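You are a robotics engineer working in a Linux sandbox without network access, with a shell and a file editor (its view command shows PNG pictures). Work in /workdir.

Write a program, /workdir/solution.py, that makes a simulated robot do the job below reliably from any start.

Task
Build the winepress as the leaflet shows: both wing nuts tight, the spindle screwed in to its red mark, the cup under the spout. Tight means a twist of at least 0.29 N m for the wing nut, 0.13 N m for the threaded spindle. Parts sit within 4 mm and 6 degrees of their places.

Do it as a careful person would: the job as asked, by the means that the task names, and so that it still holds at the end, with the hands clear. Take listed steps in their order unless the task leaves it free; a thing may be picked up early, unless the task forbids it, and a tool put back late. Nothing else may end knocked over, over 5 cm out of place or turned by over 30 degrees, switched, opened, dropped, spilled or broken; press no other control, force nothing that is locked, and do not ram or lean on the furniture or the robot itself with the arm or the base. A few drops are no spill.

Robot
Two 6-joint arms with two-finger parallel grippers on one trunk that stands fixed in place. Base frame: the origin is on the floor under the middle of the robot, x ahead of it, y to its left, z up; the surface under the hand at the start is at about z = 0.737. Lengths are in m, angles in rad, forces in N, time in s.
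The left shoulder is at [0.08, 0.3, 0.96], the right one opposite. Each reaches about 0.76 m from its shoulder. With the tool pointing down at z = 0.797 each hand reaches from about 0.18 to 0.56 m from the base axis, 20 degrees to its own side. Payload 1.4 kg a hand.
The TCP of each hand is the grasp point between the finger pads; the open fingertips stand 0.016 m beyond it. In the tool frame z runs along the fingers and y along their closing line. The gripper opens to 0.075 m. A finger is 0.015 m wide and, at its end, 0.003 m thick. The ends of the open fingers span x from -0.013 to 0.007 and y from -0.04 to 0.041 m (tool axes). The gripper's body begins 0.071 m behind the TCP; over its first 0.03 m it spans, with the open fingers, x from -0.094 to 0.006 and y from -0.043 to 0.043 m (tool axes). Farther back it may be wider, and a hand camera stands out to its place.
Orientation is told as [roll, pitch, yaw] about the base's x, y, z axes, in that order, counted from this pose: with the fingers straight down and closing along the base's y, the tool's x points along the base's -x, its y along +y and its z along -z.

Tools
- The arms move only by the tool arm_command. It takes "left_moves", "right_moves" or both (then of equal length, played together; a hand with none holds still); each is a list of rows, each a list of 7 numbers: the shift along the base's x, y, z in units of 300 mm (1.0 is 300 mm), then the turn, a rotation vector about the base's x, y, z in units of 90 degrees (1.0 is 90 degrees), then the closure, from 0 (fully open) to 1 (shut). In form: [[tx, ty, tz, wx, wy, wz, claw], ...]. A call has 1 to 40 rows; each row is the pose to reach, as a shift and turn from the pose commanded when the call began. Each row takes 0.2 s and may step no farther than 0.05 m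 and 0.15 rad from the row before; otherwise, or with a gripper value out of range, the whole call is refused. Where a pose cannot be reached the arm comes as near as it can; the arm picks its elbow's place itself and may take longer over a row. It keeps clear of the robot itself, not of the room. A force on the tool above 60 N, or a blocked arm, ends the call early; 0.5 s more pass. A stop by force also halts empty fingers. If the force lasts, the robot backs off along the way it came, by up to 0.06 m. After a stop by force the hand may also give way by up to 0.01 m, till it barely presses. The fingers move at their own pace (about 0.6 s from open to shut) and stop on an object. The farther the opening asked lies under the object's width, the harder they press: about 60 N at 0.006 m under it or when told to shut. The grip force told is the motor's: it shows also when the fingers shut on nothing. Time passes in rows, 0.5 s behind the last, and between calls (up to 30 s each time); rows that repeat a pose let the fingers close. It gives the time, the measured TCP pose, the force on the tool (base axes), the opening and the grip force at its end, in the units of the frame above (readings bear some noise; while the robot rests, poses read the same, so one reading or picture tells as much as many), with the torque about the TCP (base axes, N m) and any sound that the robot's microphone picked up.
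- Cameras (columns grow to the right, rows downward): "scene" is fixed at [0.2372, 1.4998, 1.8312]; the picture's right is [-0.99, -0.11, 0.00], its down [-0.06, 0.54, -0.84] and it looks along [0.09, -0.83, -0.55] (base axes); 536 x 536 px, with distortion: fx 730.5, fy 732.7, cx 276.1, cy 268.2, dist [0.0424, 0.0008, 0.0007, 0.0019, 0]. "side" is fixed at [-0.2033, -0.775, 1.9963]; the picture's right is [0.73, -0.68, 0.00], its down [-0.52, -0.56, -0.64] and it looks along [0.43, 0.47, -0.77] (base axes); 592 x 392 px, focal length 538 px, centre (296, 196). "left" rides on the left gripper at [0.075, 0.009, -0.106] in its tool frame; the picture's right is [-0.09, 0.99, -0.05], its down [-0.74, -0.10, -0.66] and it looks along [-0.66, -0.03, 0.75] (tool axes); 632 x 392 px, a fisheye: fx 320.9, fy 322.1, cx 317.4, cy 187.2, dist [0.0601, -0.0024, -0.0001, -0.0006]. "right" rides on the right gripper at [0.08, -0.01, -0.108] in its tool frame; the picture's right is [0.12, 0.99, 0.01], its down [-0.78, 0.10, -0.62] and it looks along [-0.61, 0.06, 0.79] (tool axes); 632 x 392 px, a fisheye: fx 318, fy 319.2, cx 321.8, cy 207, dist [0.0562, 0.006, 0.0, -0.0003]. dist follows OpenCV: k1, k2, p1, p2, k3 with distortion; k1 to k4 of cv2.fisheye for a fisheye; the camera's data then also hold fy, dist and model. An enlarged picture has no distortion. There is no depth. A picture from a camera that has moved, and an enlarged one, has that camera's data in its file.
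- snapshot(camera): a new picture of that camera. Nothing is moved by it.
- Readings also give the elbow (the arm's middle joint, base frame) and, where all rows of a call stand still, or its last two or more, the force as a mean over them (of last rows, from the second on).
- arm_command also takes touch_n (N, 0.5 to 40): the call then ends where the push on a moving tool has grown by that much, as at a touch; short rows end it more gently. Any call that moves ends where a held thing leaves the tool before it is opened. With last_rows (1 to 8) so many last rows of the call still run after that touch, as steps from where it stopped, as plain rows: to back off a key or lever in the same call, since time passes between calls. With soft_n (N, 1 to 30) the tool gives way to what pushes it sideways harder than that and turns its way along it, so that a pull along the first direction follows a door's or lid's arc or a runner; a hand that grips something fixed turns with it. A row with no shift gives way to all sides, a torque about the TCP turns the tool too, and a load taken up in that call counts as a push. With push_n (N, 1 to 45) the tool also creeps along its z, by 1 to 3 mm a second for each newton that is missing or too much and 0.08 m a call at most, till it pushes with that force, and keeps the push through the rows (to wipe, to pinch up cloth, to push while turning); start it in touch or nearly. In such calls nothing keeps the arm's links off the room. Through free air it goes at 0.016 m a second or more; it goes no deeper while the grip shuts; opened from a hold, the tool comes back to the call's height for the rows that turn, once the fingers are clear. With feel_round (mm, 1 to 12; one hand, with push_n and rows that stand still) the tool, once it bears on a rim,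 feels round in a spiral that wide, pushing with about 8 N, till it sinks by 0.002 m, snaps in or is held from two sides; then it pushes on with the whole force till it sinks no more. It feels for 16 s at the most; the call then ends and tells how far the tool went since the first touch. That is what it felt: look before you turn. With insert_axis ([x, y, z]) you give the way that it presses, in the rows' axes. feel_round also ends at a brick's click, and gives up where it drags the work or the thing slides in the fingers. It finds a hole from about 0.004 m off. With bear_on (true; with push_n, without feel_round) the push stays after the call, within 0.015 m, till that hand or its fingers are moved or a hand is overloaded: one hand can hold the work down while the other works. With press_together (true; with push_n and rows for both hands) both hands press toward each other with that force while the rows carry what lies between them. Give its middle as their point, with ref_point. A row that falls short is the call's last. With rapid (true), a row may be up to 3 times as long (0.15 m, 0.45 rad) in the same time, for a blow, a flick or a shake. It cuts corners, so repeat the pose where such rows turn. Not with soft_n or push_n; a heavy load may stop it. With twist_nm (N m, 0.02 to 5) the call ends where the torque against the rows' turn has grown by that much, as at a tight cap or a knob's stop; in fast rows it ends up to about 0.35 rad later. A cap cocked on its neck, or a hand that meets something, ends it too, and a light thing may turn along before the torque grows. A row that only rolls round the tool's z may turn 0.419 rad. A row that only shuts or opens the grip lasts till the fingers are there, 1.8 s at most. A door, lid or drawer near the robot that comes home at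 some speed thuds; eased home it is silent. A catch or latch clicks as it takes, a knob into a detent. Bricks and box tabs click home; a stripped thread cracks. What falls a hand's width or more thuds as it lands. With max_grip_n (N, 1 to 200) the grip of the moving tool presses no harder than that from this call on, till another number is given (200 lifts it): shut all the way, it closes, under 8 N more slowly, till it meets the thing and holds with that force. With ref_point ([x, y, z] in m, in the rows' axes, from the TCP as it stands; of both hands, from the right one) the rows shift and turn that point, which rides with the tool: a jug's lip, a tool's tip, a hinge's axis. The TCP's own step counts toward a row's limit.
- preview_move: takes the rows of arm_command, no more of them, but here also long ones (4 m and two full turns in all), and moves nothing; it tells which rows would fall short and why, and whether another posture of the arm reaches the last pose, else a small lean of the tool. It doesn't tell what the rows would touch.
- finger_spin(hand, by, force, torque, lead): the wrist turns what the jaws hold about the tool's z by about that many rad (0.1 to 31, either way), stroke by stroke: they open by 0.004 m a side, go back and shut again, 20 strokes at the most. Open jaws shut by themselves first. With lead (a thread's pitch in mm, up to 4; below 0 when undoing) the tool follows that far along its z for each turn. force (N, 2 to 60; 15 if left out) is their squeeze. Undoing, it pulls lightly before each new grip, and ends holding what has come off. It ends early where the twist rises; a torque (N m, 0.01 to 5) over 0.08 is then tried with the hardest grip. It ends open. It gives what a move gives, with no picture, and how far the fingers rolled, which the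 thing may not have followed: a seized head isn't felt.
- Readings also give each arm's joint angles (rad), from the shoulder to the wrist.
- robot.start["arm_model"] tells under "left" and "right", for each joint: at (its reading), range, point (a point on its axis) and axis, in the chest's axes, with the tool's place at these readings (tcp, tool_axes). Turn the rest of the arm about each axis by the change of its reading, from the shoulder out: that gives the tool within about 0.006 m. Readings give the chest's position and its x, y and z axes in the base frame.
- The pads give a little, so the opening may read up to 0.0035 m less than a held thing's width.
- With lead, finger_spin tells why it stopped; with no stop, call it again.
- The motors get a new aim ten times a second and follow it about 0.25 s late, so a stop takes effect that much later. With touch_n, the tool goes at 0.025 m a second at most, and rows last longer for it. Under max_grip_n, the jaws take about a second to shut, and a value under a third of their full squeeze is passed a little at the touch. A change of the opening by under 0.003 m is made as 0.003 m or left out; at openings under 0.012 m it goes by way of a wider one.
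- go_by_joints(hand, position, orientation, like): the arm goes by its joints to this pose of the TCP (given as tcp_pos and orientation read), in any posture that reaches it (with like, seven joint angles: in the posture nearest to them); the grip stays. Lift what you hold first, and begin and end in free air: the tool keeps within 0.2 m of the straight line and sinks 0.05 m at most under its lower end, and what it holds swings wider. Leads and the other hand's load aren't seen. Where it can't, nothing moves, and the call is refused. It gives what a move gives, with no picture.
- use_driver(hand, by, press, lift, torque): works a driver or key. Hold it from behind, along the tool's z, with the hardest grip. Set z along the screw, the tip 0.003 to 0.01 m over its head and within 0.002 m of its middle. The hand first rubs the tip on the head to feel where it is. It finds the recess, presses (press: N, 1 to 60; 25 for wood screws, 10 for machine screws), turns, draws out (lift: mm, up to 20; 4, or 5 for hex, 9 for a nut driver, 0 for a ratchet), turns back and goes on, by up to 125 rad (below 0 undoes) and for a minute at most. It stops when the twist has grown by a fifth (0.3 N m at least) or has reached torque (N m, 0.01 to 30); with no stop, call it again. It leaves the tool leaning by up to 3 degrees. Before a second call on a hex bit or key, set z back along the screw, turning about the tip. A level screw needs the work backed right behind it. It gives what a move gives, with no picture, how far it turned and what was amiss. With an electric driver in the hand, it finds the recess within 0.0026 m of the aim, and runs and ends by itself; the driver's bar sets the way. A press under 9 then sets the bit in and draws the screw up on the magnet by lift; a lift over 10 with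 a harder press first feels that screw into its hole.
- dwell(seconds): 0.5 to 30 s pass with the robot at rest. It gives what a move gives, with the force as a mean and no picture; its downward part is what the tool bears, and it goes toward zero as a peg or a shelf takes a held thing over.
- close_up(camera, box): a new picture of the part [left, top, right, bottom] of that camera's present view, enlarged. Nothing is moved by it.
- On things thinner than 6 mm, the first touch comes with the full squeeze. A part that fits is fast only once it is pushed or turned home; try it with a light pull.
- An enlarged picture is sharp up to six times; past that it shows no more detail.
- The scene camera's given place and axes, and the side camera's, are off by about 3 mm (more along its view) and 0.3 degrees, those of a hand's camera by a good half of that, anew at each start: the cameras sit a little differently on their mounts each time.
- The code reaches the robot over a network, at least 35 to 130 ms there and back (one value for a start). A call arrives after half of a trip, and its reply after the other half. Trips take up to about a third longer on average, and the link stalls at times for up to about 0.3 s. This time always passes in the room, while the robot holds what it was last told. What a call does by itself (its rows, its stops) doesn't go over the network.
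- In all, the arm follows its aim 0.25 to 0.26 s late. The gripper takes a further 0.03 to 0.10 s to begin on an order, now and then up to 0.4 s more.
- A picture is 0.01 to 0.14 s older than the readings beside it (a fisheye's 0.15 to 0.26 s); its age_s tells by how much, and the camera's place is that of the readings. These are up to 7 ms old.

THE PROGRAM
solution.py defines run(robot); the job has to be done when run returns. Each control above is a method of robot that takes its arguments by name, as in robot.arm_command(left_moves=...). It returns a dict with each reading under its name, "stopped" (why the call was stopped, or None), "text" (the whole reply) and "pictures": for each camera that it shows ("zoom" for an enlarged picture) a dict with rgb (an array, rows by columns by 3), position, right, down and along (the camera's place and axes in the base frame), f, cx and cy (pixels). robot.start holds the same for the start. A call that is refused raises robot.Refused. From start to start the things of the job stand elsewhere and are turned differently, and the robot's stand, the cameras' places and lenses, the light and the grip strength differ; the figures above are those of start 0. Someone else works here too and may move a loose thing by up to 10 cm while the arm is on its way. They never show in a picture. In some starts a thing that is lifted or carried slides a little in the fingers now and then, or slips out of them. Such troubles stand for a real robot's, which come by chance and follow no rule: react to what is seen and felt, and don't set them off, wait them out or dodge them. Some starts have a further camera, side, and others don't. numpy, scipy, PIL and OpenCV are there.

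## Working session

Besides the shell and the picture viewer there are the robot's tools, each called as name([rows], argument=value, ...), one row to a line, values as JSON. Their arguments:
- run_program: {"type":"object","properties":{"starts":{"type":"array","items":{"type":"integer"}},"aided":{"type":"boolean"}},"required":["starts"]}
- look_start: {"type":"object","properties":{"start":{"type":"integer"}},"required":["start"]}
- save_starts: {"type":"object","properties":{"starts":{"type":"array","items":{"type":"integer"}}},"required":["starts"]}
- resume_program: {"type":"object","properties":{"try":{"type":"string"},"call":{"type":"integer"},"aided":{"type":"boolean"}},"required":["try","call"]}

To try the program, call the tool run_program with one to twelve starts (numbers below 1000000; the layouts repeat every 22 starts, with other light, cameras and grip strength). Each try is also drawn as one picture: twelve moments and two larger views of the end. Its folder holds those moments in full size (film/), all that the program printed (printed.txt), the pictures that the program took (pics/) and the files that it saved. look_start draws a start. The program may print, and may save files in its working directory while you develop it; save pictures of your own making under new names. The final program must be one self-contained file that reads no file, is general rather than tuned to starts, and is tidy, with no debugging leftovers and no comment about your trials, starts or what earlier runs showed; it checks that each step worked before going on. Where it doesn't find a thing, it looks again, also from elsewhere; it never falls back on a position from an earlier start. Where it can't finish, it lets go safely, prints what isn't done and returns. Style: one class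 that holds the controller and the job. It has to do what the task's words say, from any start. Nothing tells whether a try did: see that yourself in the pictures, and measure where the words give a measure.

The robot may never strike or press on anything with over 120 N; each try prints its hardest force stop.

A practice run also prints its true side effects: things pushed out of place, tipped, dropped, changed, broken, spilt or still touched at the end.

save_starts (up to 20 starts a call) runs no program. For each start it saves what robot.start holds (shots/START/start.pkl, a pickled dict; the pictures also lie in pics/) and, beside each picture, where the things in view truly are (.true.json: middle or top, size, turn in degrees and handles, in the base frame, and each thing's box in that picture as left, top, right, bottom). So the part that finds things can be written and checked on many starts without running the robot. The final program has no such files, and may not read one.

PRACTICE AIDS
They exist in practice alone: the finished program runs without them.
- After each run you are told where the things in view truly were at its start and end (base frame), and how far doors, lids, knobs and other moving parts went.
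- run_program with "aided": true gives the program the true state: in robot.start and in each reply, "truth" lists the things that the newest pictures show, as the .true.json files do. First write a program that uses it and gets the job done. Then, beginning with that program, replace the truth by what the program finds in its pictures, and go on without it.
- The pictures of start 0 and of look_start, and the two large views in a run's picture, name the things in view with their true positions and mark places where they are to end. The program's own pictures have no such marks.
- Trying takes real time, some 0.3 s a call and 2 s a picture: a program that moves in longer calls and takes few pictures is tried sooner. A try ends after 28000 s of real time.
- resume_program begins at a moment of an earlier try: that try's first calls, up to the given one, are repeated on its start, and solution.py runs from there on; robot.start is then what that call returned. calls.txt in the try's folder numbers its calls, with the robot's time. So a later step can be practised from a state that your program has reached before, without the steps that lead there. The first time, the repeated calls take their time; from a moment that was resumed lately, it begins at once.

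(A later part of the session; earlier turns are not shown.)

```bash
cd /workdir; cat src/30_vision.py src/35_search.py
```

```text
# ---------------------------------------------------------------- pictures

def tone(rgb):
    """Log colour as (red against green, yellow against blue, brightness): light only shifts it."""
    logs = np.log(np.asarray(rgb, np.float32) + 10)
    return logs @ np.array([[1, 0.4, 0.12], [-1, 0.4, 0.12], [0, -0.8, 0.12]], np.float32)


TONES = np.array([tone(rgb) if rgb else np.full(3, np.nan) for rgb in COLOURS.values()])
GLINTS = np.array([tone((245, 215, 115)) if name == "brass" else TONES[index] for name, index in PAINT.items()])


class View:
    """One picture, with its lens and the body that carries the camera."""

    def __init__(self, picture, carrier, mount):
        self.picture, self.carrier, self.mount = picture, carrier, mount
        self.rgb = cv2.GaussianBlur(picture["rgb"].astype(np.float32), (0, 0), 0.7)
        self.tones = tone(cv2.GaussianBlur(self.rgb, (0, 0), 1.0))
        self.size = np.array(self.rgb.shape[1::-1])
        self.focal = np.array([picture["f"], picture.get("fy", picture["f"])])
        self.centre = np.array([picture["cx"], picture["cy"]]) - 0.5

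    @property
    def pose(self):
        return self.carrier.pose @ self.mount

    @property
    def eye(self):
        return self.pose[:3, 3]

    def kept(self, frame):
        """The same view, with its hand fixed at the pose."""
        return View(self.picture, Body("hand", self.carrier.shape, frame), self.mount)

    def sees(self, scene):
        return scene + [self.carrier] * (self.carrier.shape is not None and self.carrier not in scene)

    def lens(self, local):
        """Pixels of points given in the camera's axes."""
        model, k = self.picture.get("model"), self.picture.get("dist")
        if model == "fisheye":
            side = np.hypot(local[..., :1], local[..., 1:2]) + 1e-12
            angle = np.minimum(np.arctan2(side, local[..., 2:]), 1.6)
            square = angle * angle
            flat = local[..., :2] * (angle / side * (1 + square * (k[0] + square * (k[1] + square * (k[2] + square * k[3])))))
        else:
            flat = local[..., :2] / np.maximum(local[..., 2:], 1e-4)
            if model == "radial":
                square = np.sum(flat ** 2, -1, keepdims=True)
                skew = np.array([k[3], k[2]])
                flat = flat * (np.polyval([k[4], k[1], k[0], 1], square) + 2 * (flat @ skew)[..., None]) + skew * square
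        return flat * self.focal + self.centre

    def project(self, points):
        return self.lens(carry(inv(self.pose), points))

    def rays(self, pixels):
        """Unit directions in the room of the given pixels."""
        flat = (pixels - self.centre) / self.focal
        for _ in range(8):
            side = norm(flat, axis=-1, keepdims=True) + 1e-12
            fisheye = self.picture.get("model") == "fisheye"
            local = np.concatenate([flat, side / np.tan(side) if fisheye else np.ones_like(side)], -1)
            flat = flat + 0.9 * (pixels - self.lens(local)) / self.focal
        return unit(local) @ self.pose[:3, :3].T

    def inside(self, pixels, margin=2):
        return np.all((pixels > margin) & (pixels < self.size - 1 - margin), -1)

    def sample(self, pixels, image=None):
        grid = np.clip(pixels, -5, 5000).astype(np.float32)
        return cv2.remap(self.rgb if image is None else image, grid, None, cv2.INTER_LINEAR,
                         borderMode=cv2.BORDER_REPLICATE)


class Outline:
    """The edges of a body that a view should show, and the change of colour due across each."""

    def __init__(self, view, body, scene, most=500):
        self.view, self.body = view, body
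        eye, shape = view.eye, body.shape
        local_eye = carry(inv(body.pose), eye) / body.scale
        edges = np.vstack([shape.edges] + [s.contour(local_eye) for s in shape.solids if s.radii])
        points, along = body.point(edges[:, :3]), edges[:, 3:] @ body.pose[:3, :3].T
        rays, far = unit(points - eye), norm(points - eye, axis=1)
        across = np.cross(rays, along)
        keep = np.flatnonzero(view.inside(view.project(points)) & (norm(across, axis=1) > 0.25) & (far > 0.05))
        keep = keep[cast(scene, eye, rays[keep], 0.25)[0] > far[keep] - 0.1 * MM]
        if len(keep) > most:
            keep = keep[np.linspace(0, len(keep) - 1, most).astype(int)]
        points, across, far = points[keep], unit(across[keep]), far[keep]
        aside = across * np.maximum(0.7 * MM, 1.2 * far / view.focal[0])[:, None]
        (far0, paint0, face0), (far1, paint1, face1) = [cast(scene, eye, unit(points + way * aside - eye))
                                                        for way in (-1, 1)]
        jump = np.abs(np.minimum(far0, 9) - np.minimum(far1, 9)) > 12 * norm(aside, axis=1)
        real = (paint0 != paint1) | (np.sum(face0 * face1, 1) < 0.7) | jump
        self.local, self.across = edges[keep[real], :3], across[real]
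        self.changes = np.array([(tones[paint1] - tones[paint0])[real] for tones in (TONES, GLINTS)])
        self.plain = (paint0 == paint1)[real]
        mirror = ((paint0 == PAINT["steel"]) | (paint1 == PAINT["steel"]))[real]
        self.known = norm(np.nan_to_num(self.changes[0]), axis=1) > np.where(mirror, 0.55, 0.2)
        self.changes[:, ~self.known] = 0
        self.pixels = view.project(points[real])
        direction = unit(view.project(points[real] + 1e-4 * along[keep[real]]) - self.pixels)
        self.normal = direction[:, ::-1] * [1, -1]
        gain = np.sum(self.normal * (view.project(points[real] + 1e-4 * self.across) - self.pixels), 1) / 1e-4
        self.normal *= np.sign(gain)[:, None]
        self.gain = np.abs(gain)  # pixels to the metre
        self.found = self.worth = self.match = None

    def __len__(self):
        return len(self.local)

    def likeness(self, change):
        """How well measured changes of tone (points by samples by 3) agree with the expected ones: 0 to 1."""
        due = self.changes[:1 + (self.body.name == "wing nut"), :, None]
        part = np.sum(change * due, -1) / (np.sum(due * due, -1) + 1e-6)
        size = np.sum(change * change, -1)
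        aligned = part ** 2 * np.sum(due * due, -1) / (size + 1e-6)
        coloured = np.max(np.clip(1.4 * part, 0, 1) * aligned, 0)
        some = size / (size + 0.07 ** 2)
        grey = np.where(self.plain[:, None], np.exp(-(change[..., 0] / 0.4) ** 2), 1)
        return np.where(self.known[:, None], np.maximum(coloured, 0.04 * some), 0.45 * some * grey)

    def search(self, reach):
        """Finds the likeliest edges within the reach (m) on both sides of each point."""
        half = int(np.clip(reach * np.median(self.gain), 3, 70)) + 3
        steps = np.arange(-half, half + 1)
        line = self.pixels[:, None] + steps[:, None] * self.normal[:, None]
        along = self.normal[:, None, ::-1] * [1, -1]
        rgb = sum(self.view.sample(line + way * along) for way in (-2, 0, 2)) / 3
        slope = norm(rgb[:, 2:] - rgb[:, :-2], axis=-1)
        before, here, after = slope[:, :-2], slope[:, 1:-1], slope[:, 2:]
        tones = tone(rgb)
        worth = self.likeness(tones[:, 4:] - tones[:, :-4])
        worth *= (here > before) & (here >= after) & (here > 4) & self.view.inside(line[:, 2:-2])
        place = steps[2:-2] + 0.5 * (after - before) / np.maximum(2 * here - before - after, 1e-3)
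        best = np.argsort(-worth, 1)[:, :6]
        self.found, self.worth = np.take_along_axis(place, best, 1), np.take_along_axis(worth, best, 1)

    def misfit(self, blur):
        """For each point: where it is, how its misfit changes as it moves, the misfit (px) and its weight."""
        points = self.body.point(self.local)
        probes = self.view.project(points[:, None] + 1e-5 * np.r_[np.zeros((1, 3)), np.eye(3)])
        sideways = np.sum((probes - self.pixels[:, None]) * self.normal[:, None], -1)
        slope = (sideways[:, 1:] - sideways[:, :1]) / 1e-5
        gaps = self.found - sideways[:, :1]
        spread = np.hypot(0.8, blur * self.gain)
        votes = self.worth * np.exp(-0.5 * np.minimum((gaps / spread[:, None]) ** 2, 60))
        total = votes.sum(1)
        self.match = total / (total + 0.15)
        miss = np.sum(votes * gaps, 1) / (total + 1e-9)
        return points, slope, miss, self.match / spread ** 2 / (1 + len(self) / 100)


def spread(shift, tilt, frame=np.eye(4)):
    """Covariance of a body's pose from its uncertainties along (mm) and about (degrees) the axes of a frame in it."""
    axes = block_diag(*[frame[:3, :3]] * 2)
    axes[:3, 3:] = np.cross(frame[:3, 3], frame[:3, :3].T).T
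    return axes @ np.diag(np.r_[np.ones(3) * shift * MM, np.ones(3) * tilt * DEG] ** 2) @ axes.T


def level_spread(body, shift, yaw, loose=0.2):
    """Covariance, in its own axes, of a body that can slide and turn on a level surface."""
    return spread([shift, shift, loose], [loose, loose, yaw], inv(body.pose) @ pose(body.middle))


def equations(outlines, free, blur):
    """Normal equations of the edge misfits in the poses of the free bodies; the last unknown is the size."""
    matrix, vector = np.zeros((6 * len(free) + 1,) * 2), np.zeros(6 * len(free) + 1)
    for outline in outlines:
        points, slope, miss, weight = outline.misfit(blur)
        rows = np.zeros((len(points), len(vector)))
        for link, sign in ((outline.body, 1), (outline.view.carrier, -1)):
            while link is not None:
                if link in free:
                    frame, first = link.pose, 6 * free.index(link)
                    rows[:, first:first + 3] += sign * slope @ frame[:3, :3]
                    rows[:, first + 3:first + 6] += sign * np.cross(points - frame[:3, 3], slope) @ frame[:3, :3]
                link = link.parent
        rows[:, -1] = np.sum(slope * (points - outline.body.at), 1)
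        matrix += rows.T @ (rows * weight[:, None])
        vector += rows.T @ (miss * weight)
    return matrix, vector


def fit(pairs, free, doubts, scene, reach, first=None, lean=0.0, resize=0.0, sized=()):
    """Moves the free bodies until the edges of each (view, body) pair meet the picture.

    They are held to their first poses, plus the lean, by the covariances in doubts. The sized ones may grow or shrink together.
    Returns the final outlines and the covariance of all unknowns."""
    first = first or [body.local for body in free]
    stiffness = np.linalg.inv(block_diag(*doubts, resize ** 2) + 1e-14 * np.eye(6 * len(free) + 1))
    grown, matrix, outlines = 0.0, 0 * stiffness, []
    rounds = max(2, math.ceil(math.log(reach / MM) / math.log(2.5)) + 1)
    for wide in np.geomspace(reach, MM, rounds):
        outlines = [Outline(view, body, view.sees(scene + [body] * (body not in scene))) for view, body in pairs]
        outlines = [outline for outline in outlines if len(outline) > 5]
        for outline in outlines:
            outline.search(1.3 * wide)
        for blur in wide * np.array([0.6, 0.5, 0.4, 0.3, 0.3, 0.3]):
            matrix, vector = equations(outlines, free, blur)
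            strayed = np.concatenate([offset(start, body.local) for start, body in zip(first, free)] + [[grown]])
            step = np.linalg.solve(matrix + stiffness, vector - stiffness @ (strayed - lean))
            for k, body in enumerate(free):
                body.local = nudged(body.local, step[6 * k:6 * k + 6])
            for body in sized:
                body.scale *= 1 + step[-1]
            grown += step[-1]
    return outlines, np.linalg.inv(matrix + stiffness)


def matched(outlines, body=None):
    """The share of the edges, of one body or of all, that the pictures bear out."""
    matches = [outline.match for outline in outlines if body in (None, outline.body)]
    return float(np.concatenate(matches).mean()) if matches else 0.0


def moments(tones, weight=1.0):
    """Tones with their squares and a one, all weighted."""
    square = np.einsum("...k,...k", tones, tones)[..., None]
    return (np.concatenate([tones, square, np.ones_like(square)], -1) * weight).astype(np.float32)


def agreement(seen, due):
    """How alike each seen pattern of tones (as moments) is to the one due, apart from the light: up to 1."""
    sums = moments(due).T @ seen
    means = sums / (sums[:, 4:, 4:] + 1e-6)
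    seen_mean, due_mean = means[:, 4, :3], means[:, :3, 4]
    both = np.trace(means[:, :3, :3], axis1=1, axis2=2) - np.sum(seen_mean * due_mean, 1)
    seen_size, due_size = means[:, 4, 3] - np.sum(seen_mean ** 2, 1), means[:, 3, 4] - np.sum(due_mean ** 2, 1)
    return both / np.sqrt(np.abs(due_size * (seen_size + 0.06 * due_size)) + 1e-7)


def patches(view, bodies, scene, count=400):
    """Points on and about the bodies with the tone that each should show."""
    rng = np.random.default_rng(0)
    points = np.vstack([body.point(body.shape.edges[rng.integers(len(body.shape.edges), size=count), :3])
                        + rng.normal(0, 0.002 + 0.08 * body.radius, (count, 3)) for body in bodies])
    rays = unit(rng.permutation(points[view.inside(view.project(points))])[:count] - view.eye)
    depth, paint, _ = cast(view.sees(scene), view.eye, rays)
    plain = (paint != PAINT["unknown"]) & (paint != PAINT["dark"])
    return view.eye + rays[plain] * depth[plain, None], TONES[paint[plain]]


def align(views, bodies, mover, doubt, scene, rounds=7):
    """Moves one body, within its covariance, to where the pictures' colours fit the bodies best; tells how well."""
    samples = [(view, *patches(view, bodies, scene)) for view in views if bodies]
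    samples = [(view, carry(inv(mover.pose), points), due) for view, points, due in samples if len(points) > 40]
    if not samples:
        return 0.0
    rng, mean, stiffness = np.random.default_rng(0), np.zeros(6), np.linalg.inv(doubt)
    for _ in range(rounds):
        twists = rng.multivariate_normal(mean, doubt, 200)
        turns, scores = Rotation.from_rotvec(twists[:, 3:]).as_matrix(), []
        for view, local, due in samples:
            if mover is view.carrier:
                moved = (local - twists[:, None, :3]) @ turns
            else:
                moved = local @ turns.transpose(0, 2, 1) + twists[:, None, :3]
            pixels = view.lens(carry(inv(view.pose) @ mover.pose, moved).astype(np.float32))
            scores.append(agreement(moments(view.sample(pixels, view.tones)), due))
        score = np.average(scores, 0, [len(due) for _, _, due in samples])
        best = twists[np.argsort(0.001 * np.sum(twists @ stiffness * twists, 1) - score)[:16]]
        mean, doubt = best.mean(0), np.cov(best.T) + 0.15 * doubt
    mover.local = nudged(mover.local, mean)
    return float(score.max())


def contrast(change):
    """Changes of tone as two of hue and one of any kind, in which slight ones count nearly as much as stark ones."""
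    hue, light = change[..., :2], change[..., 2:]
    size = norm(np.concatenate([hue, np.maximum(light, -0.5 * light)], -1), axis=-1, keepdims=True)
    return np.concatenate([hue, size], -1) * size / (size ** 2 + 0.15 ** 2)


def presence(view, part, scene):
    """How well a picture bears out the change that a part makes to a scene: up to 1."""
    points, due = patches(view, [part], scene + [part])
    behind = cast(view.sees(scene), view.eye, unit(points - view.eye))[1]
    bare = TONES[np.where(behind > 0, behind, PAINT["green"])]
    beside = np.all(due == bare, 1)
    if beside.sum() < 20:
        return 0.0
    change = view.sample(view.project(points)[None], view.tones) - bare
    alike = agreement(moments(contrast(change - np.median(change[0, beside], 0))), contrast(due - bare))[0]
    return float(alike) * min(1.0, 2 * np.sum(behind[~beside] > 0) / (np.sum(~beside) + 1))


class Chart:
    """The tones that several views show in the cells of a grid, at the table's height and in layers above it."""

    CELL, LAYER, CORNER, COUNTS = 0.004, 0.01, np.array([0.0, -1.0]), (280, 500)

    def __init__(self, views, level, hidden):
        self.places = np.dstack([np.dstack(np.indices(self.COUNTS)) * self.CELL + self.CORNER, np.full(self.COUNTS, level)])
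        tones, total = [np.zeros((9, *self.COUNTS, count), np.float32) for count in (3, 1)]
        for view in views:
            coarse = np.stack(np.mgrid[2:view.size[1]:4, 2:view.size[0]:4][::-1], -1)
            clear = np.isinf(cast(view.sees(hidden), view.eye, view.rays(coarse.reshape(-1, 2)))[0])
            clear = cv2.erode(clear.reshape(coarse.shape[:2]).astype(np.float32), np.ones((3, 3)))
            clear = cv2.resize(clear, tuple(view.size)) * (view.rgb.max(-1) > 6)
            clear *= np.clip(-cv2.blur(np.minimum(view.tones[..., 0], 0), (45, 45)) / 0.2, 0.3, 1) ** 2  # less in glare
            for layer in range(len(tones)):
                points = self.places + layer * self.LAYER * UP
                pixels = view.project(points)
                weight = view.sample(pixels, clear) * view.inside(pixels) * (0.5 / norm(points - view.eye, axis=-1)) ** 4
                seen = view.sample(pixels, view.tones)
                if not layer:
                    ground = seen[80:190, 120:360][weight[80:190, 120:360] > 0]
                    if len(ground) <= 300:
                        break
                    green = np.median(ground[ground[:, 0] <= np.percentile(ground[:, 0], 60)], 0)
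                tones[layer] += (seen - green) * weight[..., None]
                total[layer] += weight[..., None]
        self.tones, self.known = tones / (total + 1e-6), np.minimum(total / 0.03, 1)
        for within in (0.15, 0.1, 0.1):  # tones count from the green round about, whatever the light there
            self.green = (norm(self.tones[0], axis=-1) < within) & (self.known[0, ..., 0] > 0.1)
            sums = cv2.GaussianBlur(moments(self.tones[0], self.green[..., None]), (0, 0), 9)
            self.tones -= sums[..., :3] / (sums[..., 4:] + 0.1)
        self.range = np.ones(self.COUNTS, bool)  # the cells that are to be searched
        self.open = np.ones(self.COUNTS, bool)  # the cells that nothing known takes up

    def top(self):
        """Places on the green table top."""
        mask = cv2.morphologyEx(self.green.astype(np.uint8), cv2.MORPH_OPEN, np.ones((9, 9), np.uint8))
        _, labels, stats, middles = cv2.connectedComponentsWithStats(mask)
        large = (stats[:, cv2.CC_STAT_AREA] > 600) & (np.abs(middles[:, 0] * self.CELL + self.CORNER[1]) < 0.7)
        return self.places[large[labels] & (mask > 0)]

    def erase(self, cells):
        self.open &= ~cells
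        self.known[:, cells] = 0

    def under(self, body, margin):
        """The cells that a body covers."""
        cells = norm(self.places - body.middle, axis=-1) < body.radius + margin
        cells[cells] = body.distance(self.places[cells] + 0.006 * UP, margin) < margin
        return cells

    def guesses(self, name, rest, scale, count):
        """The likeliest (score, pose) pairs of a part that lies in the open cells."""
        part = Body(name, SHAPES[name], rest, scale=scale)
        rng, skin = np.random.default_rng(0), part.skin(part.pose)
        points = rng.choice(skin[skin[:, 2] < 0.085], 150) + rng.normal(0, 0.005 + 0.08 * part.radius, (150, 3))
        depth, paint, _ = cast([part], 5 * UP, unit(points - 5 * UP))
        low = depth > 4.905
        points, paint = points[low], paint[low]
        layers = np.round(np.clip((5 - depth[low]) / self.LAYER, 0, 8)).astype(int)
        due = contrast(TONES[np.where(paint > 0, paint, PAINT["green"])] - TONES[PAINT["green"]])
        # Beside the part, the table shows in at least one of the layers up to the part's height.
        greenest = norm(self.tones[:layers.max() + 1], axis=-1).argmin(0)[None, ..., None]
        seen = moments(contrast(self.tones), self.known)
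        seen = np.r_[seen, np.take_along_axis(seen, greenest, 0)].reshape(-1, 5)
        layers[paint == 0] = 9
        stride = 1 + int(part.radius / 0.065)
        busy = cv2.blur(self.known[0, ..., 0] * ~self.green, (int(1.5 * part.radius / self.CELL),) * 2) > 0.03
        cells = np.argwhere((self.range & self.open & busy)[::stride, ::stride]) * stride
        period = PERIOD.get(name, PI)
        yaws = np.arange(0, period + 1e-6, np.clip(0.012 / part.radius, 0.12, 0.5)) - period / 2
        scores, strides = np.zeros((len(yaws), len(cells))), np.array([self.COUNTS[1], 1])
        for row, yaw in enumerate(yaws):
            steps = np.round(carry(turn(z=yaw), points)[:, :2] / self.CELL).astype(int) @ strides
            pattern = seen.take((cells @ strides)[:, None] + steps + layers * self.green.size, 0, mode="clip")
            on, beside = [(points_of / points_of.sum()).astype(np.float32) @ pattern for points_of in (paint > 0, paint == 0)]
            bare = self.green.take((cells @ strides)[:, None] + steps[paint > 0], mode="clip").mean(1)
            scores[row] = (agreement(pattern, due) * (on[:, 4] * beside[:, 4]) ** 0.3 * (1 - bare ** 2)
                           - 0.3 * norm(beside[:, :2], axis=1) / (beside[:, 4] + 1e-3))
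        found = []
        while len(found) < count and scores.size and scores.max() > 0.1:
            row, best = np.unravel_index(scores.argmax(), scores.shape)
            found.append((scores.max(), pose(self.places[tuple(cells[best])]) @ turn(z=yaws[row]) @ part.local))
            near = norm(cells - cells[best], axis=1) * self.CELL < 0.01 + 0.4 * part.radius
            scores[np.ix_(np.abs(wrap(yaws - yaws[row], period + 1e-6)) <= period / 8, near)] = 0
        return found
class Surplus:
    """What a view shows beyond a known scene: edges, by their doubled direction, and the colours of a missing part."""

    def __init__(self, view, scene, shape):
        self.view, size = view, tuple(view.size)
        coarse = np.stack(np.mgrid[:view.size[1] // 4, :view.size[0] // 4][::-1], -1) * 4 + 1.5
        depth, paint, normal = [image.reshape(*coarse.shape[:2], -1) for image in
                                cast(view.sees(scene), view.eye, view.rays(coarse.reshape(-1, 2)))]
        depth = np.minimum(depth, 2).astype(np.float32)
        steps = cv2.morphologyEx(np.dstack([30 * depth, paint + normal]), cv2.MORPH_GRADIENT, np.ones((3, 3)))
        even = (paint[..., 0] != PAINT["unknown"]) & (paint[..., 0] != PAINT["paper"])
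        even, plain = [cv2.resize(np.float32(mask), size) for mask in (even, even & (steps.max(-1) < 0.7))]
        down, right = np.gradient(np.log(view.rgb + 10), axis=(0, 1))
        edges = np.stack([right ** 2 - down ** 2, 2 * right * down, right ** 2 + down ** 2], -1).sum(2)
        change = view.tones - cv2.resize(np.nan_to_num(TONES[paint[..., 0]]), size)
        light = np.median(change[cv2.resize(depth, size) < 1], 0)
        own = np.min([norm(view.tones - light - TONES[colour], axis=-1) for colour in set(shape.colours)], 0)
        colour = np.clip((norm(change - light, axis=-1) - own) / 0.4, -0.5, 0.5) * np.exp(-(own / 0.5) ** 2)
        self.image = np.dstack([edges[..., :2] / (edges[..., 2:] + 0.05 ** 2) * (0.35 + 0.65 * plain[..., None]),
                                0.4 * colour * even, cv2.resize(depth, size)]).astype(np.float32)

    def scores(self, frames, edges, blur):
        """For a part with these edges (m) at each of the frames: the evidence for it, and the weight of that."""
        image = np.dstack([cv2.GaussianBlur(self.image[..., :3], (0, 0), blur), self.image[..., 3]])
        frames, result = (inv(self.view.pose) @ frames).astype(np.float32), np.zeros((2, len(frames)))
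        shown = self.view.inside(self.view.lens(frames[:, :3, 3]))
        if shown.any():
            axes = frames[shown, :3, :3].transpose(0, 2, 1)
            points = edges[:, :3] @ axes + frames[shown, None, :3, 3]
            pixels, far = self.view.lens(points), norm(points, axis=-1)
            x, y = np.moveaxis(self.view.lens(points + edges[:, 3:] @ axes) - pixels, -1, 0)
            cosine, sine, colour, depth = np.moveaxis(self.view.sample(pixels, image), -1, 0)
            weight = (far < depth + 0.01) * self.view.inside(pixels) * np.minimum(0.35 / far, 1) ** 2
            worth = colour - (cosine * (x * x - y * y) + sine * 2 * x * y) / (x * x + y * y + 1e-3)
            result[:, shown] = (worth * weight).mean(1), weight.mean(1)
        return result


def spun(places, random):
    """Level frames at the places, turned at random."""
    frames = np.tile(np.eye(4), (len(places), 1, 1))
    frames[:, :3, :3] = Rotation.from_rotvec(random.uniform(0, 2 * PI, (len(places), 1)) * UP).as_matrix()
    frames[:, :3, 3] = places
    return frames


def bedded(part, places, ground, random):
    """Poses in which a part, turned at random, comes to lie at the places; ground tells the height under points."""
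    tips = [turn(*angle * DEG * way) for way in np.r_[np.eye(2), -np.eye(2)] for angle in (0, 7, 14, 21, 30, 42)]
    frames = np.array([tip @ shifted(part.pose, -part.middle) for tip in tips])
    skins = np.array([part.skin(frame)[::len(part.shape.skin) // 40 + 1] for frame in frames], np.float32)
    spins = spun(places, random)
    under = ground(skins[0] @ spins[:, :3, :3].transpose(0, 2, 1) + places[:, None])
    heights = (under[:, None] - skins[..., 2]).max(-1).reshape(len(places), 4, -1)
    heights[..., 1:] += np.cumsum(np.diff(heights) > 0, -1)  # it tips only as far as that lowers it
    heights = heights.reshape(len(places), -1)
    spins[:, 2, 3] = heights.min(1)
    return spins @ frames[heights.argmin(1)]


def fallen_guesses(name, scale, views, scene, chart):
    """The likeliest poses of a part that may have fallen over, or onto other things, within the chart's range."""
    random, shape, flats = np.random.default_rng(0), SHAPES[name], list(rests(name, scale, True))
    cells, heights, middle = chart.places[chart.range], chart.places[..., 2].astype(np.float32), np.r_[scale * shape.middle, 1]
    depth = cast(scene, cells[0] + 20 * UP, unit(cells - cells[0] - 20 * UP))[0]
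    heights[chart.range] += np.maximum(norm(cells - cells[0] - 20 * UP, axis=1) - depth, 0)
    raised = cv2.blur(heights, (2 * int(shape.radius * scale / chart.CELL),) * 2)[chart.range] > cells[0, 2] + 1e-4
    cells, heights = cells[raised | (name in FALLEN)], cv2.erode(cv2.dilate(heights, np.ones((5, 5))), np.ones((6, 6)))
    if not len(cells):
        return []

    def ground(points):
        return heights.take(np.round((points[..., :2] - chart.CORNER) / chart.CELL).astype(int) @ [chart.COUNTS[1], 1], mode="clip")

    def ranked(frames, count, blur, most):
        """The frames, the likeliest first, but only so many from each small square of the table."""
        edges = (scale * shape.edges[np.linspace(0, len(shape.edges) - 1, count).astype(int)]).astype(np.float32)
        evidence, weight = np.hstack([sum(surplus.scores(batch, edges, blur) for surplus in surpluses)
                                      for batch in np.array_split(frames, len(frames) // 15000 + 1)])
        frames = frames[np.argsort(-evidence / (weight + 1.5))]
        squares = np.round((frames @ middle)[:, :2] / 0.05) @ [100, 1]
        order = np.argsort(squares, kind="stable")
        return frames[np.sort(order[np.arange(len(order)) - np.searchsorted(squares[order], squares[order]) < most])]

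    surpluses, kept, found = [Surplus(view, scene, shape) for view in views], [], []
    for rest, some in itertools.product(flats, np.array_split(np.tile(cells, (10, 1)), len(cells) // 2000 + 1)):
        some = some + random.normal(0, 0.001, some.shape)
        level = spun(np.c_[some[:, :2], ground(some)], random) @ rest
        kept.append(ranked(np.r_[level, bedded(Body(name, shape, rest, scale=scale), some, ground, random)], 24, 2.5, 20)[:1000])
    frames = ranked(np.vstack(kept), 48, 2.0, 60)
    for wide in (1.0, 0.7, 0.4):
        steps = [pose(random.normal(0, 0.002 * wide, 3), rot(random.normal(0, 0.07 * wide, 3))) for _ in range(15)]
        steps = pose(middle[:3]) @ np.array(steps + [np.eye(4)]) @ pose(-middle[:3])
        frames = ranked((frames[:int(2000 * wide ** 2), None] @ steps).reshape(-1, 4, 4), 48, 0.5 + 1.5 * wide, 40 * wide - 15.5)
    for frame in frames[:10]:  # it may well lie flat there instead
        place = (frame @ middle)[:2]
        for rest in flats:
            axis = 2 * (abs(rest[2, 2]) < 0.9)
            if slant(frame, rest) < 0.9:
                found.append(pose((*place, ground(place))) @ turn(z=heading(frame[:, axis]) - heading(rest[:, axis])) @ rest)
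    return found + list(frames[:10])
```

```bash
cd /workdir; cat src/60_seeing.py
```

```text
    # ------------------------------------------------------------ finding things

    @property
    def scene(self):
        return self.things + [self.table]

    def place_views(self, shots, reads):
        """Fits each of the survey's (arm, view) shots to the press on its own; returns the views that show it."""
        press, good = self.press, []
        shown = [len(patches(view, [press], self.scene)[0]) / norm(view.eye - press.at) for _, view in shots]
        beliefs = [(arm.errors, arm.doubt, arm.read) for arm in self.arms]
        for k in list(np.argsort(shown)[::-1]) * 2:
            arm, view = shots[k]
            if view not in good:
                arm.stand_at(reads[k])
                hand, wide = view.carrier, arm.hand_doubt() + spread(7, 1)
                hand.local = arm.hand.pose
                score = align([view], [press], hand, wide, self.scene, 9)
                if score > 0.4 and matched(fit([(view, press)], [hand], [wide], self.scene, 0.012)[0]) > 0.42:
                    good.append(view)
                    arm.learn(hand.local, spread(6, 0.7))
        for arm, (errors, doubt, read) in zip(self.arms, beliefs):
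            arm.believe(errors, doubt)
            arm.stand_at(read)
        return good

    def register(self, shots):
        """Finds the press in the survey's shots, and with it the table, the kit's size and the arms' errors."""
        views = [view for _, view in shots]
        hands = [view.carrier for view in views]
        reads = [hand.local for hand in hands]
        chart = Chart(views, self.table.at[2], [])
        chart.range = np.all(np.abs(chart.places[..., :2] - [0.52, 0]) < [0.25, 0.33], -1)
        for _, guess in chart.guesses("press", *rests("press", MM), MM, 8):
            self.press.local = guess
            for hand, read in zip(hands, reads):
                hand.local = read
            good = self.place_views(shots, reads)
            if len(good) >= len(views) / 2:
                break
            self.note("no press at", guess[:3, 3], len(good))
        else:
            raise Failed("the press was not found")
        joints = [arm.inverse(read) for (arm, _), read in zip(shots, reads)]
        priors = [(arm.errors.copy(), arm.doubt.copy()) for arm in self.arms]
        for reach in (0.006, 0.005, 0.003):
            rows = [np.vstack([owner.influence(angles)[:, 6:] * (owner is arm) for (owner, _), angles in zip(shots, joints)])
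                    for arm in self.arms]
            doubt = block_diag(*[spread(1.2, 0.3)] * len(views)) + sum(
                some @ prior[6:, 6:] @ some.T for some, (_, prior) in zip(rows, priors))
            back = sum(some @ (mean - arm.errors)[6:] for some, (mean, _), arm in zip(rows, priors, self.arms))
            believed = [arm.place(angles) for (arm, _), angles in zip(shots, joints)]
            outlines, _ = fit([(view, self.press) for view in good], [self.press] + hands,
                              [spread(30, [0.03, 0.03, 5]), doubt], self.scene, reach,
                              [self.press.local] + believed, np.r_[np.zeros(6), back, 0], 0.05, [self.press])
            seen = np.concatenate([offset(start, hand.local) for start, hand in zip(believed, hands)]) - back
            for arm, some, (mean, prior) in zip(self.arms, rows, priors):
                gain = prior[:, 6:] @ some.T @ np.linalg.inv(doubt + block_diag(*[spread(1, 0.2)] * len(views)))
                arm.believe(mean + gain @ seen, prior)
        for arm, some in zip(self.arms, rows):
            arm.distrust(0.005)  # from here on the press is the datum, wherever it truly stands
            prior, noise = arm.doubt, block_diag(*[spread(1.6, 0.36)] * len(views))
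            gain = prior[:, 6:] @ some.T @ np.linalg.inv(some @ prior[6:, 6:] @ some.T + noise)
            arm.believe(arm.errors, prior - 0.985 * gain @ some @ prior[6:])
        self.scale = self.press.scale
        self.note("press", len(good), self.press.at.round(3).tolist(), round(self.scale / MM, 3))

    def best_views(self, views, body, count=3):
        """The views that show most of a body from nearest by."""
        shown = [len(Outline(view, body, view.sees(self.scene + [body]), 150)) / norm(view.eye - body.middle) for view in views]
        return [views[k] for k in np.argsort(shown)[::-1][:count] if shown[k] > 0.3 * max(shown)]

    def appraise(self, part, views, least, fallen=False):
        """Fits a part, from about where it is put, to the views; tells how sure it is to be there (up to 2), if above the least."""
        views, scene = self.best_views(views, part), self.scene + [part]
        leans = min(slant(part.pose, rest) for rest in rests(part.name, part.scale, True)) > 0.06
        if not fallen and align(views, [part], part, level_spread(part, 5, min(25, 0.6 / part.radius)), scene, 5) < max(0.3, least - 0.8):
            return 0.0
        views = [view.kept(view.carrier.pose) for view in views]
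        doubt = level_spread(part, 4, 8, 3 if leans else 1.5 if part.at[2] > self.table.at[2] + 0.05 else 0.2)
        outlines, _ = fit([(view, part) for view in views], [part] + [view.carrier for view in views],
                          [doubt] + [spread(1.5, 0.01)] * len(views), scene, max(0.005, 0.05 * part.radius),
                          resize=0.05 * (part.name == "leaflet"), sized=[part])
        inside = min(thing.distance(0.8 * part.skin(part.pose) + 0.2 * part.middle).min() for thing in self.things)
        twin = any(norm(thing.middle - part.middle) < 0.015 for thing in self.named(part.name))
        if len(outlines) <= fallen or inside < -0.002 - 0.03 * part.radius or twin:
            return 0.0
        shown = max(len(outline) / len(Outline(outline.view, part, [part]))
                    * outline.view.inside(outline.view.project(part.skin(part.pose))).mean() for outline in outlines)
        present = np.average([presence(outline.view, part, self.scene) for outline in outlines], weights=[*map(len, outlines)])
        self.detail = (present, matched(outlines), shown)  # dev
        return min(1.0, shown + 0.2) * (present + matched(outlines)) - 0.1 * leans

    def missed(self, part):
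        """How often a part has been missed in this place."""
        return sum(name == part.name and norm(place - part.middle) < 0.02 for name, place in self.misses)

    def find(self, name, views, chart, known=(), least=0.55):
        """Looks for a part in poses known from before, on the open table and then on other things; adds it to the things."""
        scale, found, best = 0.96 * MM if name == "leaflet" else self.scale, None, -math.inf
        guesses = [guess for rest in rests(name, scale) for guess in chart.guesses(name, rest, scale, 10)]
        guesses = [*known, *[guess for _, guess in sorted(guesses, key=lambda guess: -guess[0])[:12]]]
        if name == "foot ring":  # but for its forks, it looks alike from slot to slot
            guesses = [guess @ turn(z=36 * DEG * k) for guess in guesses for k in range(5)]
        scores = []  # dev
        for fallen in (False, True):
            if fallen:
                may_have = best < 1.08 and name in GRIPS and self.surveys > 1 and chart.range.any()
                guesses, least = fallen_guesses(name, scale, views, self.scene, chart) if may_have else [], 0.78
            for guess in guesses:
                part = Body(name, SHAPES[name], guess, scale=scale)
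                if best < 1.3 or norm(part.middle - found.middle) < 0.015:
                    score = self.appraise(part, views, max(best, least), fallen)
                    scores.append((score, part.middle))  # dev
                    if score > max(least, best + 0.2 * self.missed(part)):
                        best, found = score - 0.2 * self.missed(part), part
        if found:
            self.note(name, round(best, 2), round(max([s for s, at in scores if norm(at - found.middle) > 0.03] + [0]), 2), found.middle.round(3).tolist(), end="; ")
            self.things.append(found)
            chart.erase(chart.under(found, 0.008))
        return found

    def chart(self, views):
        """A chart of the table top within reach, less the things that are known."""
        chart = Chart(views, self.table.at[2], self.things)
        places = carry(inv(self.press.pose), chart.places)[..., :2]
        chart.erase(np.any((places < self.bounds[0] + [0, 0.03]) | (places > self.bounds[1] - 0.02), -1))
        chart.range = chart.open & (np.min([norm((chart.places - arm.base)[..., :2], axis=-1) for arm in self.arms], 0) < 0.92)
        for thing in self.things:
            cells = chart.under(thing, 0.004)
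            chart.erase(cells)
            chart.range &= ~cells | (thing.name != "leaflet")
        return chart

    def find_fixtures(self, views):
        """Finds the table top, the leaflet and the rack with its staves."""
        top = carry(inv(self.press.pose), Chart(views, self.table.at[2], self.things).top())[:, :2]
        (front, right), (back, left) = np.percentile(top, [0.2, 99.8], axis=0)
        self.bounds = np.clip([[front, min(right, -left)], [back, max(left, -right)]], *BENCH * MM)
        self.table.shape = Shape([box("green", *self.bounds.T / MM, (-30, 0))])
        chart = self.chart(views)
        rack = self.find("full rack", views, chart)
        if not rack:
            raise Failed("the rack was not found")
        rack.name, rack.shape = "rack", SHAPES["rack"]
        self.things += [Body("stave", SHAPES["stave"], pose(self.scale * np.array(place)), rack, self.scale)
                        for place in RACK_PLACES]

    def follow_rack(self, views):
        """Finds the rack anew if it has been moved."""
        rack, things = self.named("rack")[0], self.things
        if not self.still_there(rack, views, 0.38):
            self.things = [thing for thing in things if rack not in (thing, thing.parent)]
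            found, self.things = self.find("rack", views, self.chart(views), [rack.pose]), things
            if found:
                rack.local = min(found.pose, found.pose @ turn(z=PI), key=lambda frame: norm(frame - rack.pose))

    def haunts(self, name):
        """The poses off the table top that are made for a part of that name."""
        if name == "stave":
            places = [self.named("rack")[0].spot(*at) for at in RACK_PLACES] + [floor for _, floor in self.slots()]
        else:
            threads = {"wing nut": [(POST_Y, STUD_TOP - 5), (-POST_Y, STUD_TOP - 5)], "spindle": [(0, SHOULDER + BUSH_TOP - 12)]}
            places = [self.press.spot(0, y, z, k * PI / 6) for y, z in threads.get(name, []) for k in range(6) if self.fitted("beam")]
        return [place.pose for place in places]

    def take_stock(self, views):
        """Finds anew all that lies loose on the table."""
        loose = [thing for thing in self.things if thing.parent is None and thing.name not in ("press", "rack", "leaflet")]
        self.things = [thing for thing in self.things if thing not in loose]
        for names in (("leaflet", "foot ring", "top ring", "beam", "plate"), ("block", "stave", "wing nut", "spindle", "cup")):
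            chart = self.chart(views)
            for name in names:
                for _ in range(COUNTS.get(name, 1) - len(self.named(name))):
                    known = [thing.pose for thing in loose if thing.name == name]
                    self.find(name, views, chart, known + self.haunts(name), 0.75 if name == "stave" else 0.55)

    def still_there(self, part, views, least=0.24):
        """Whether the views bear out a part in its place, as far as they show that place."""
        views, local = [view.kept(view.carrier.pose) for view in self.best_views(views, part, 4)], part.local
        outlines, _ = fit([(view, part) for view in views], [part] + [view.carrier for view in views],
                          [spread(1.5, [1.5, 1.5, 6])] + [spread(1, 0.01)] * len(views), self.scene, 0.004)
        part.local = local
        self.note(round(100 * matched(outlines)), end=" ")
        return not outlines or matched(outlines) > least

    def true_mount(self, arm, views):
        """Corrects the camera's place on the hand by where it shows the fingers, open at the start and shut in the views."""
        fingers, start = Body("fingers"), self.robot.start
        pictures = [(start["pictures"][arm.name], start[arm.name + "_width"])] + [(view.picture, arm.opening) for view in views]
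        pairs = [(View(picture, Body("camera"), arm.mount), Body("jaws", Shape(finger_solids(opening / MM)), parent=fingers))
                 for picture, opening in pictures]
        fit(pairs, [fingers], [spread(2, 0.1)], [], 0.005)
        arm.mount = inv(fingers.local) @ arm.mount
        for view in views + [arm.camera]:
            view.mount = arm.mount

    def survey(self):
        """Looks over the table with both hands' cameras, each time from somewhat other places."""
        first, shots = not self.named("rack"), []
        for arm in self.arms:
            self.rest(arm, 0.4)
            self.open(arm, 0.004)
        for arm in self.arms:
            for posture in ((0.4, 0, 1.76), (-0.15, 0, 1.76), (-0.75, 0.1, 1.55), (-0.5, 0.65, 0.8), (0.15, 0.65, 0.85)):
                swing, shoulder, elbow = posture + self.random.uniform(-0.1, 0.1, 3) * [2, 1, 1] * bool(self.surveys)
                joints = np.array([arm.side * swing, shoulder, elbow, *self.REST[3:]])
                if first or self.gaps(arm.balls(joints, arm.opening)).min() > 0.025:
                    self.travel(arm, joints)
                    view = self.shoot(arm) if first else self.get_bearings(arm)
                    shots.append((arm, view.kept(arm.read if first else arm.hand.pose)))
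            self.rest(arm)
            if not self.surveys:
                self.true_mount(arm, [view for owner, view in shots if owner is arm])
        self.surveys += 1
        views = [view for _, view in shots]
        if first:
            self.register(shots)
            self.find_fixtures(views)
        self.follow_rack(views)
        gone = [part for part in self.things if part.parent is self.press and not self.still_there(part, views)]
        for part in gone:
            part.attach(None)
        self.take_stock(views)
        if gone:
            raise Undone(f"the {gone[0].name} is no longer in its place")

    def vantage(self, arm, part, aside):
        """A pose of the hand in which its camera sees a part from nearby, about this far round it from the arm's base."""
        others, skin, moves = [thing for thing in self.things if thing is not part], part.skin(part.pose), []
        for share, dip, far in itertools.product((0.2, 1, 1.8), range(35, 120, 10), (0.22, 0.26, 0.3, 0.36)):
            hand = arm.stance(part.middle, heading(part.middle - arm.base) + share * aside, dip * DEG, far)
            eye = carry(hand, arm.mount[:3, 3])
            hidden = np.mean(cast(others, eye, unit(skin - eye))[0] < norm(skin - eye, axis=1) - 0.005)
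            strain = self.strain(arm, [hand, shifted(hand, -0.015 * UP)], arm.opening)
            moves.append(Move(strain + 5 * far + 2 * hidden + 0.6 * abs(share - 1) + 0.004 * abs(dip - 55), end=hand))
        if min(moves).strain == math.inf:
            self.misses.append((part.name, part.middle))
            raise Failed(f"the {part.name} is out of reach")
        return min(moves).end

    def look_closer(self, part):
        """Finds a loose part anew, about where it is thought to be, in views from nearby; returns it."""
        arm, views = min(self.arms, key=lambda arm: norm(arm.base - part.middle)), []
        for aside in (-0.4, 0.4):
            self.travel(arm, self.vantage(arm, part, aside))
            views.append(self.get_bearings(arm).kept(arm.hand.pose))
        self.things.remove(part)
        chart = self.chart(views)
        chart.range &= norm((chart.places - part.middle)[..., :2], axis=-1) < 0.13
        found = self.find(part.name, views, chart, [part.pose], 0.8)
        if not found:
            self.misses.append((part.name, part.middle))
            raise Failed(f"the {part.name} is not seen from nearby")
        return found

    def named(self, name):
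        return [thing for thing in self.things if thing.name == name]

    # ------------------------------------------------------------ looking closely

    def shoot(self, arm, about=None, radius=0.0):
        """A new view from an arm's camera, enlarged to a ball about a point if one is given."""
        if about is None:
            picture = self.robot.snapshot(camera=arm.name)["pictures"][arm.name]
        else:
            lens = arm.camera
            half = np.clip(lens.focal[0] * radius / norm(about - lens.eye), 55, 190)
            middle = np.clip(lens.project(about), half, lens.size - half)
            picture = self.robot.close_up(camera=arm.name, box=[*map(float, np.r_[middle - half, middle + half])])
            picture = picture["pictures"]["zoom"]
        return View(picture, arm.hand, arm.mount)

    def look(self, views, doubts, marks=(), reach=0.005, sure=0.45):
        """Fits the hands, and the bodies within their doubts, to fresh views; the marks stand fast.

        Tells how well the first body fits, or if it is hidden the rest. Unless that is as good as sure, it is searched for farther afield."""
        hands, shown, tries = [arm.hand for arm in self.arms], [*doubts, *marks], []
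        free, scene = hands + list(doubts), self.scene + hands
        before = [body.local for body in free]
        spins = range(30, 180, 30) if shown[0].name in THREADS and shown[0].parent is self.press else []
        for wide, spin in [(0, 0), (1, 0), (2.5, 0)] + [(0, spin) for spin in spins]:
            first = [local @ turn(z=spin * DEG * (body is shown[0])) for body, local in zip(free, before)]
            spreads = [arm.hand_doubt() + spread(2 * wide, 0) for arm in self.arms]
            spreads += [doubt * (1 + wide) ** 2 for doubt in doubts.values()]
            for body, local in zip(free, first):
                body.local = local
            for view in views * bool(wide):
                align([view], [body for body in shown if body.parent is not view.carrier], view.carrier,
                      spreads[hands.index(view.carrier)], scene)
            if wide and doubts:
                align(views, [body for body in shown if free[-1] in (body, body.parent)], free[-1], spreads[-1], scene)
            outlines, left = fit(list(itertools.product(views, shown)), free, spreads, scene, reach, first)
            scores = matched(outlines, shown[0]) or matched(outlines), matched(outlines)
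            tries.append((sum(scores) - 0.02 * wide - 0.07 * bool(spin), wide, scores[0], left, [body.local for body in free]))
            self.outlines = outlines if tries[-1][0] >= max(t[0] for t in tries) else self.outlines  # dev
            if min(scores) > sure:
                break
        _, wide, score, left, poses = max(tries, key=lambda entry: entry[0])
        for body, local in zip(free, poses):
            body.local = local
        for arm, block in zip(self.arms, (slice(0, 6), slice(6, 12))):
            arm.distrust(2 * wide * MM)
            arm.learn(arm.hand.local, left=left[block, block])
        self.tries = [(round(t[2] * 100), round((t[0] - t[2] + 0.02 * t[1]) * 100)) for t in tries]  # dev
        return score

    def get_bearings(self, arm):
        """Finds anew where the hand is, from a full view of the press; returns the view."""
        view, wide = self.shoot(arm), arm.hand_doubt() + spread(3, 0.7)
        align([view], [self.press], arm.hand, wide, self.scene, 6)
        outlines, left = fit([(view, self.press)], [arm.hand], [wide], self.scene, 0.006)
        if matched(outlines) > 0.35:
            arm.learn(arm.hand.local, left[:6, :6])
        arm.loosen(1.0)
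        return view
```

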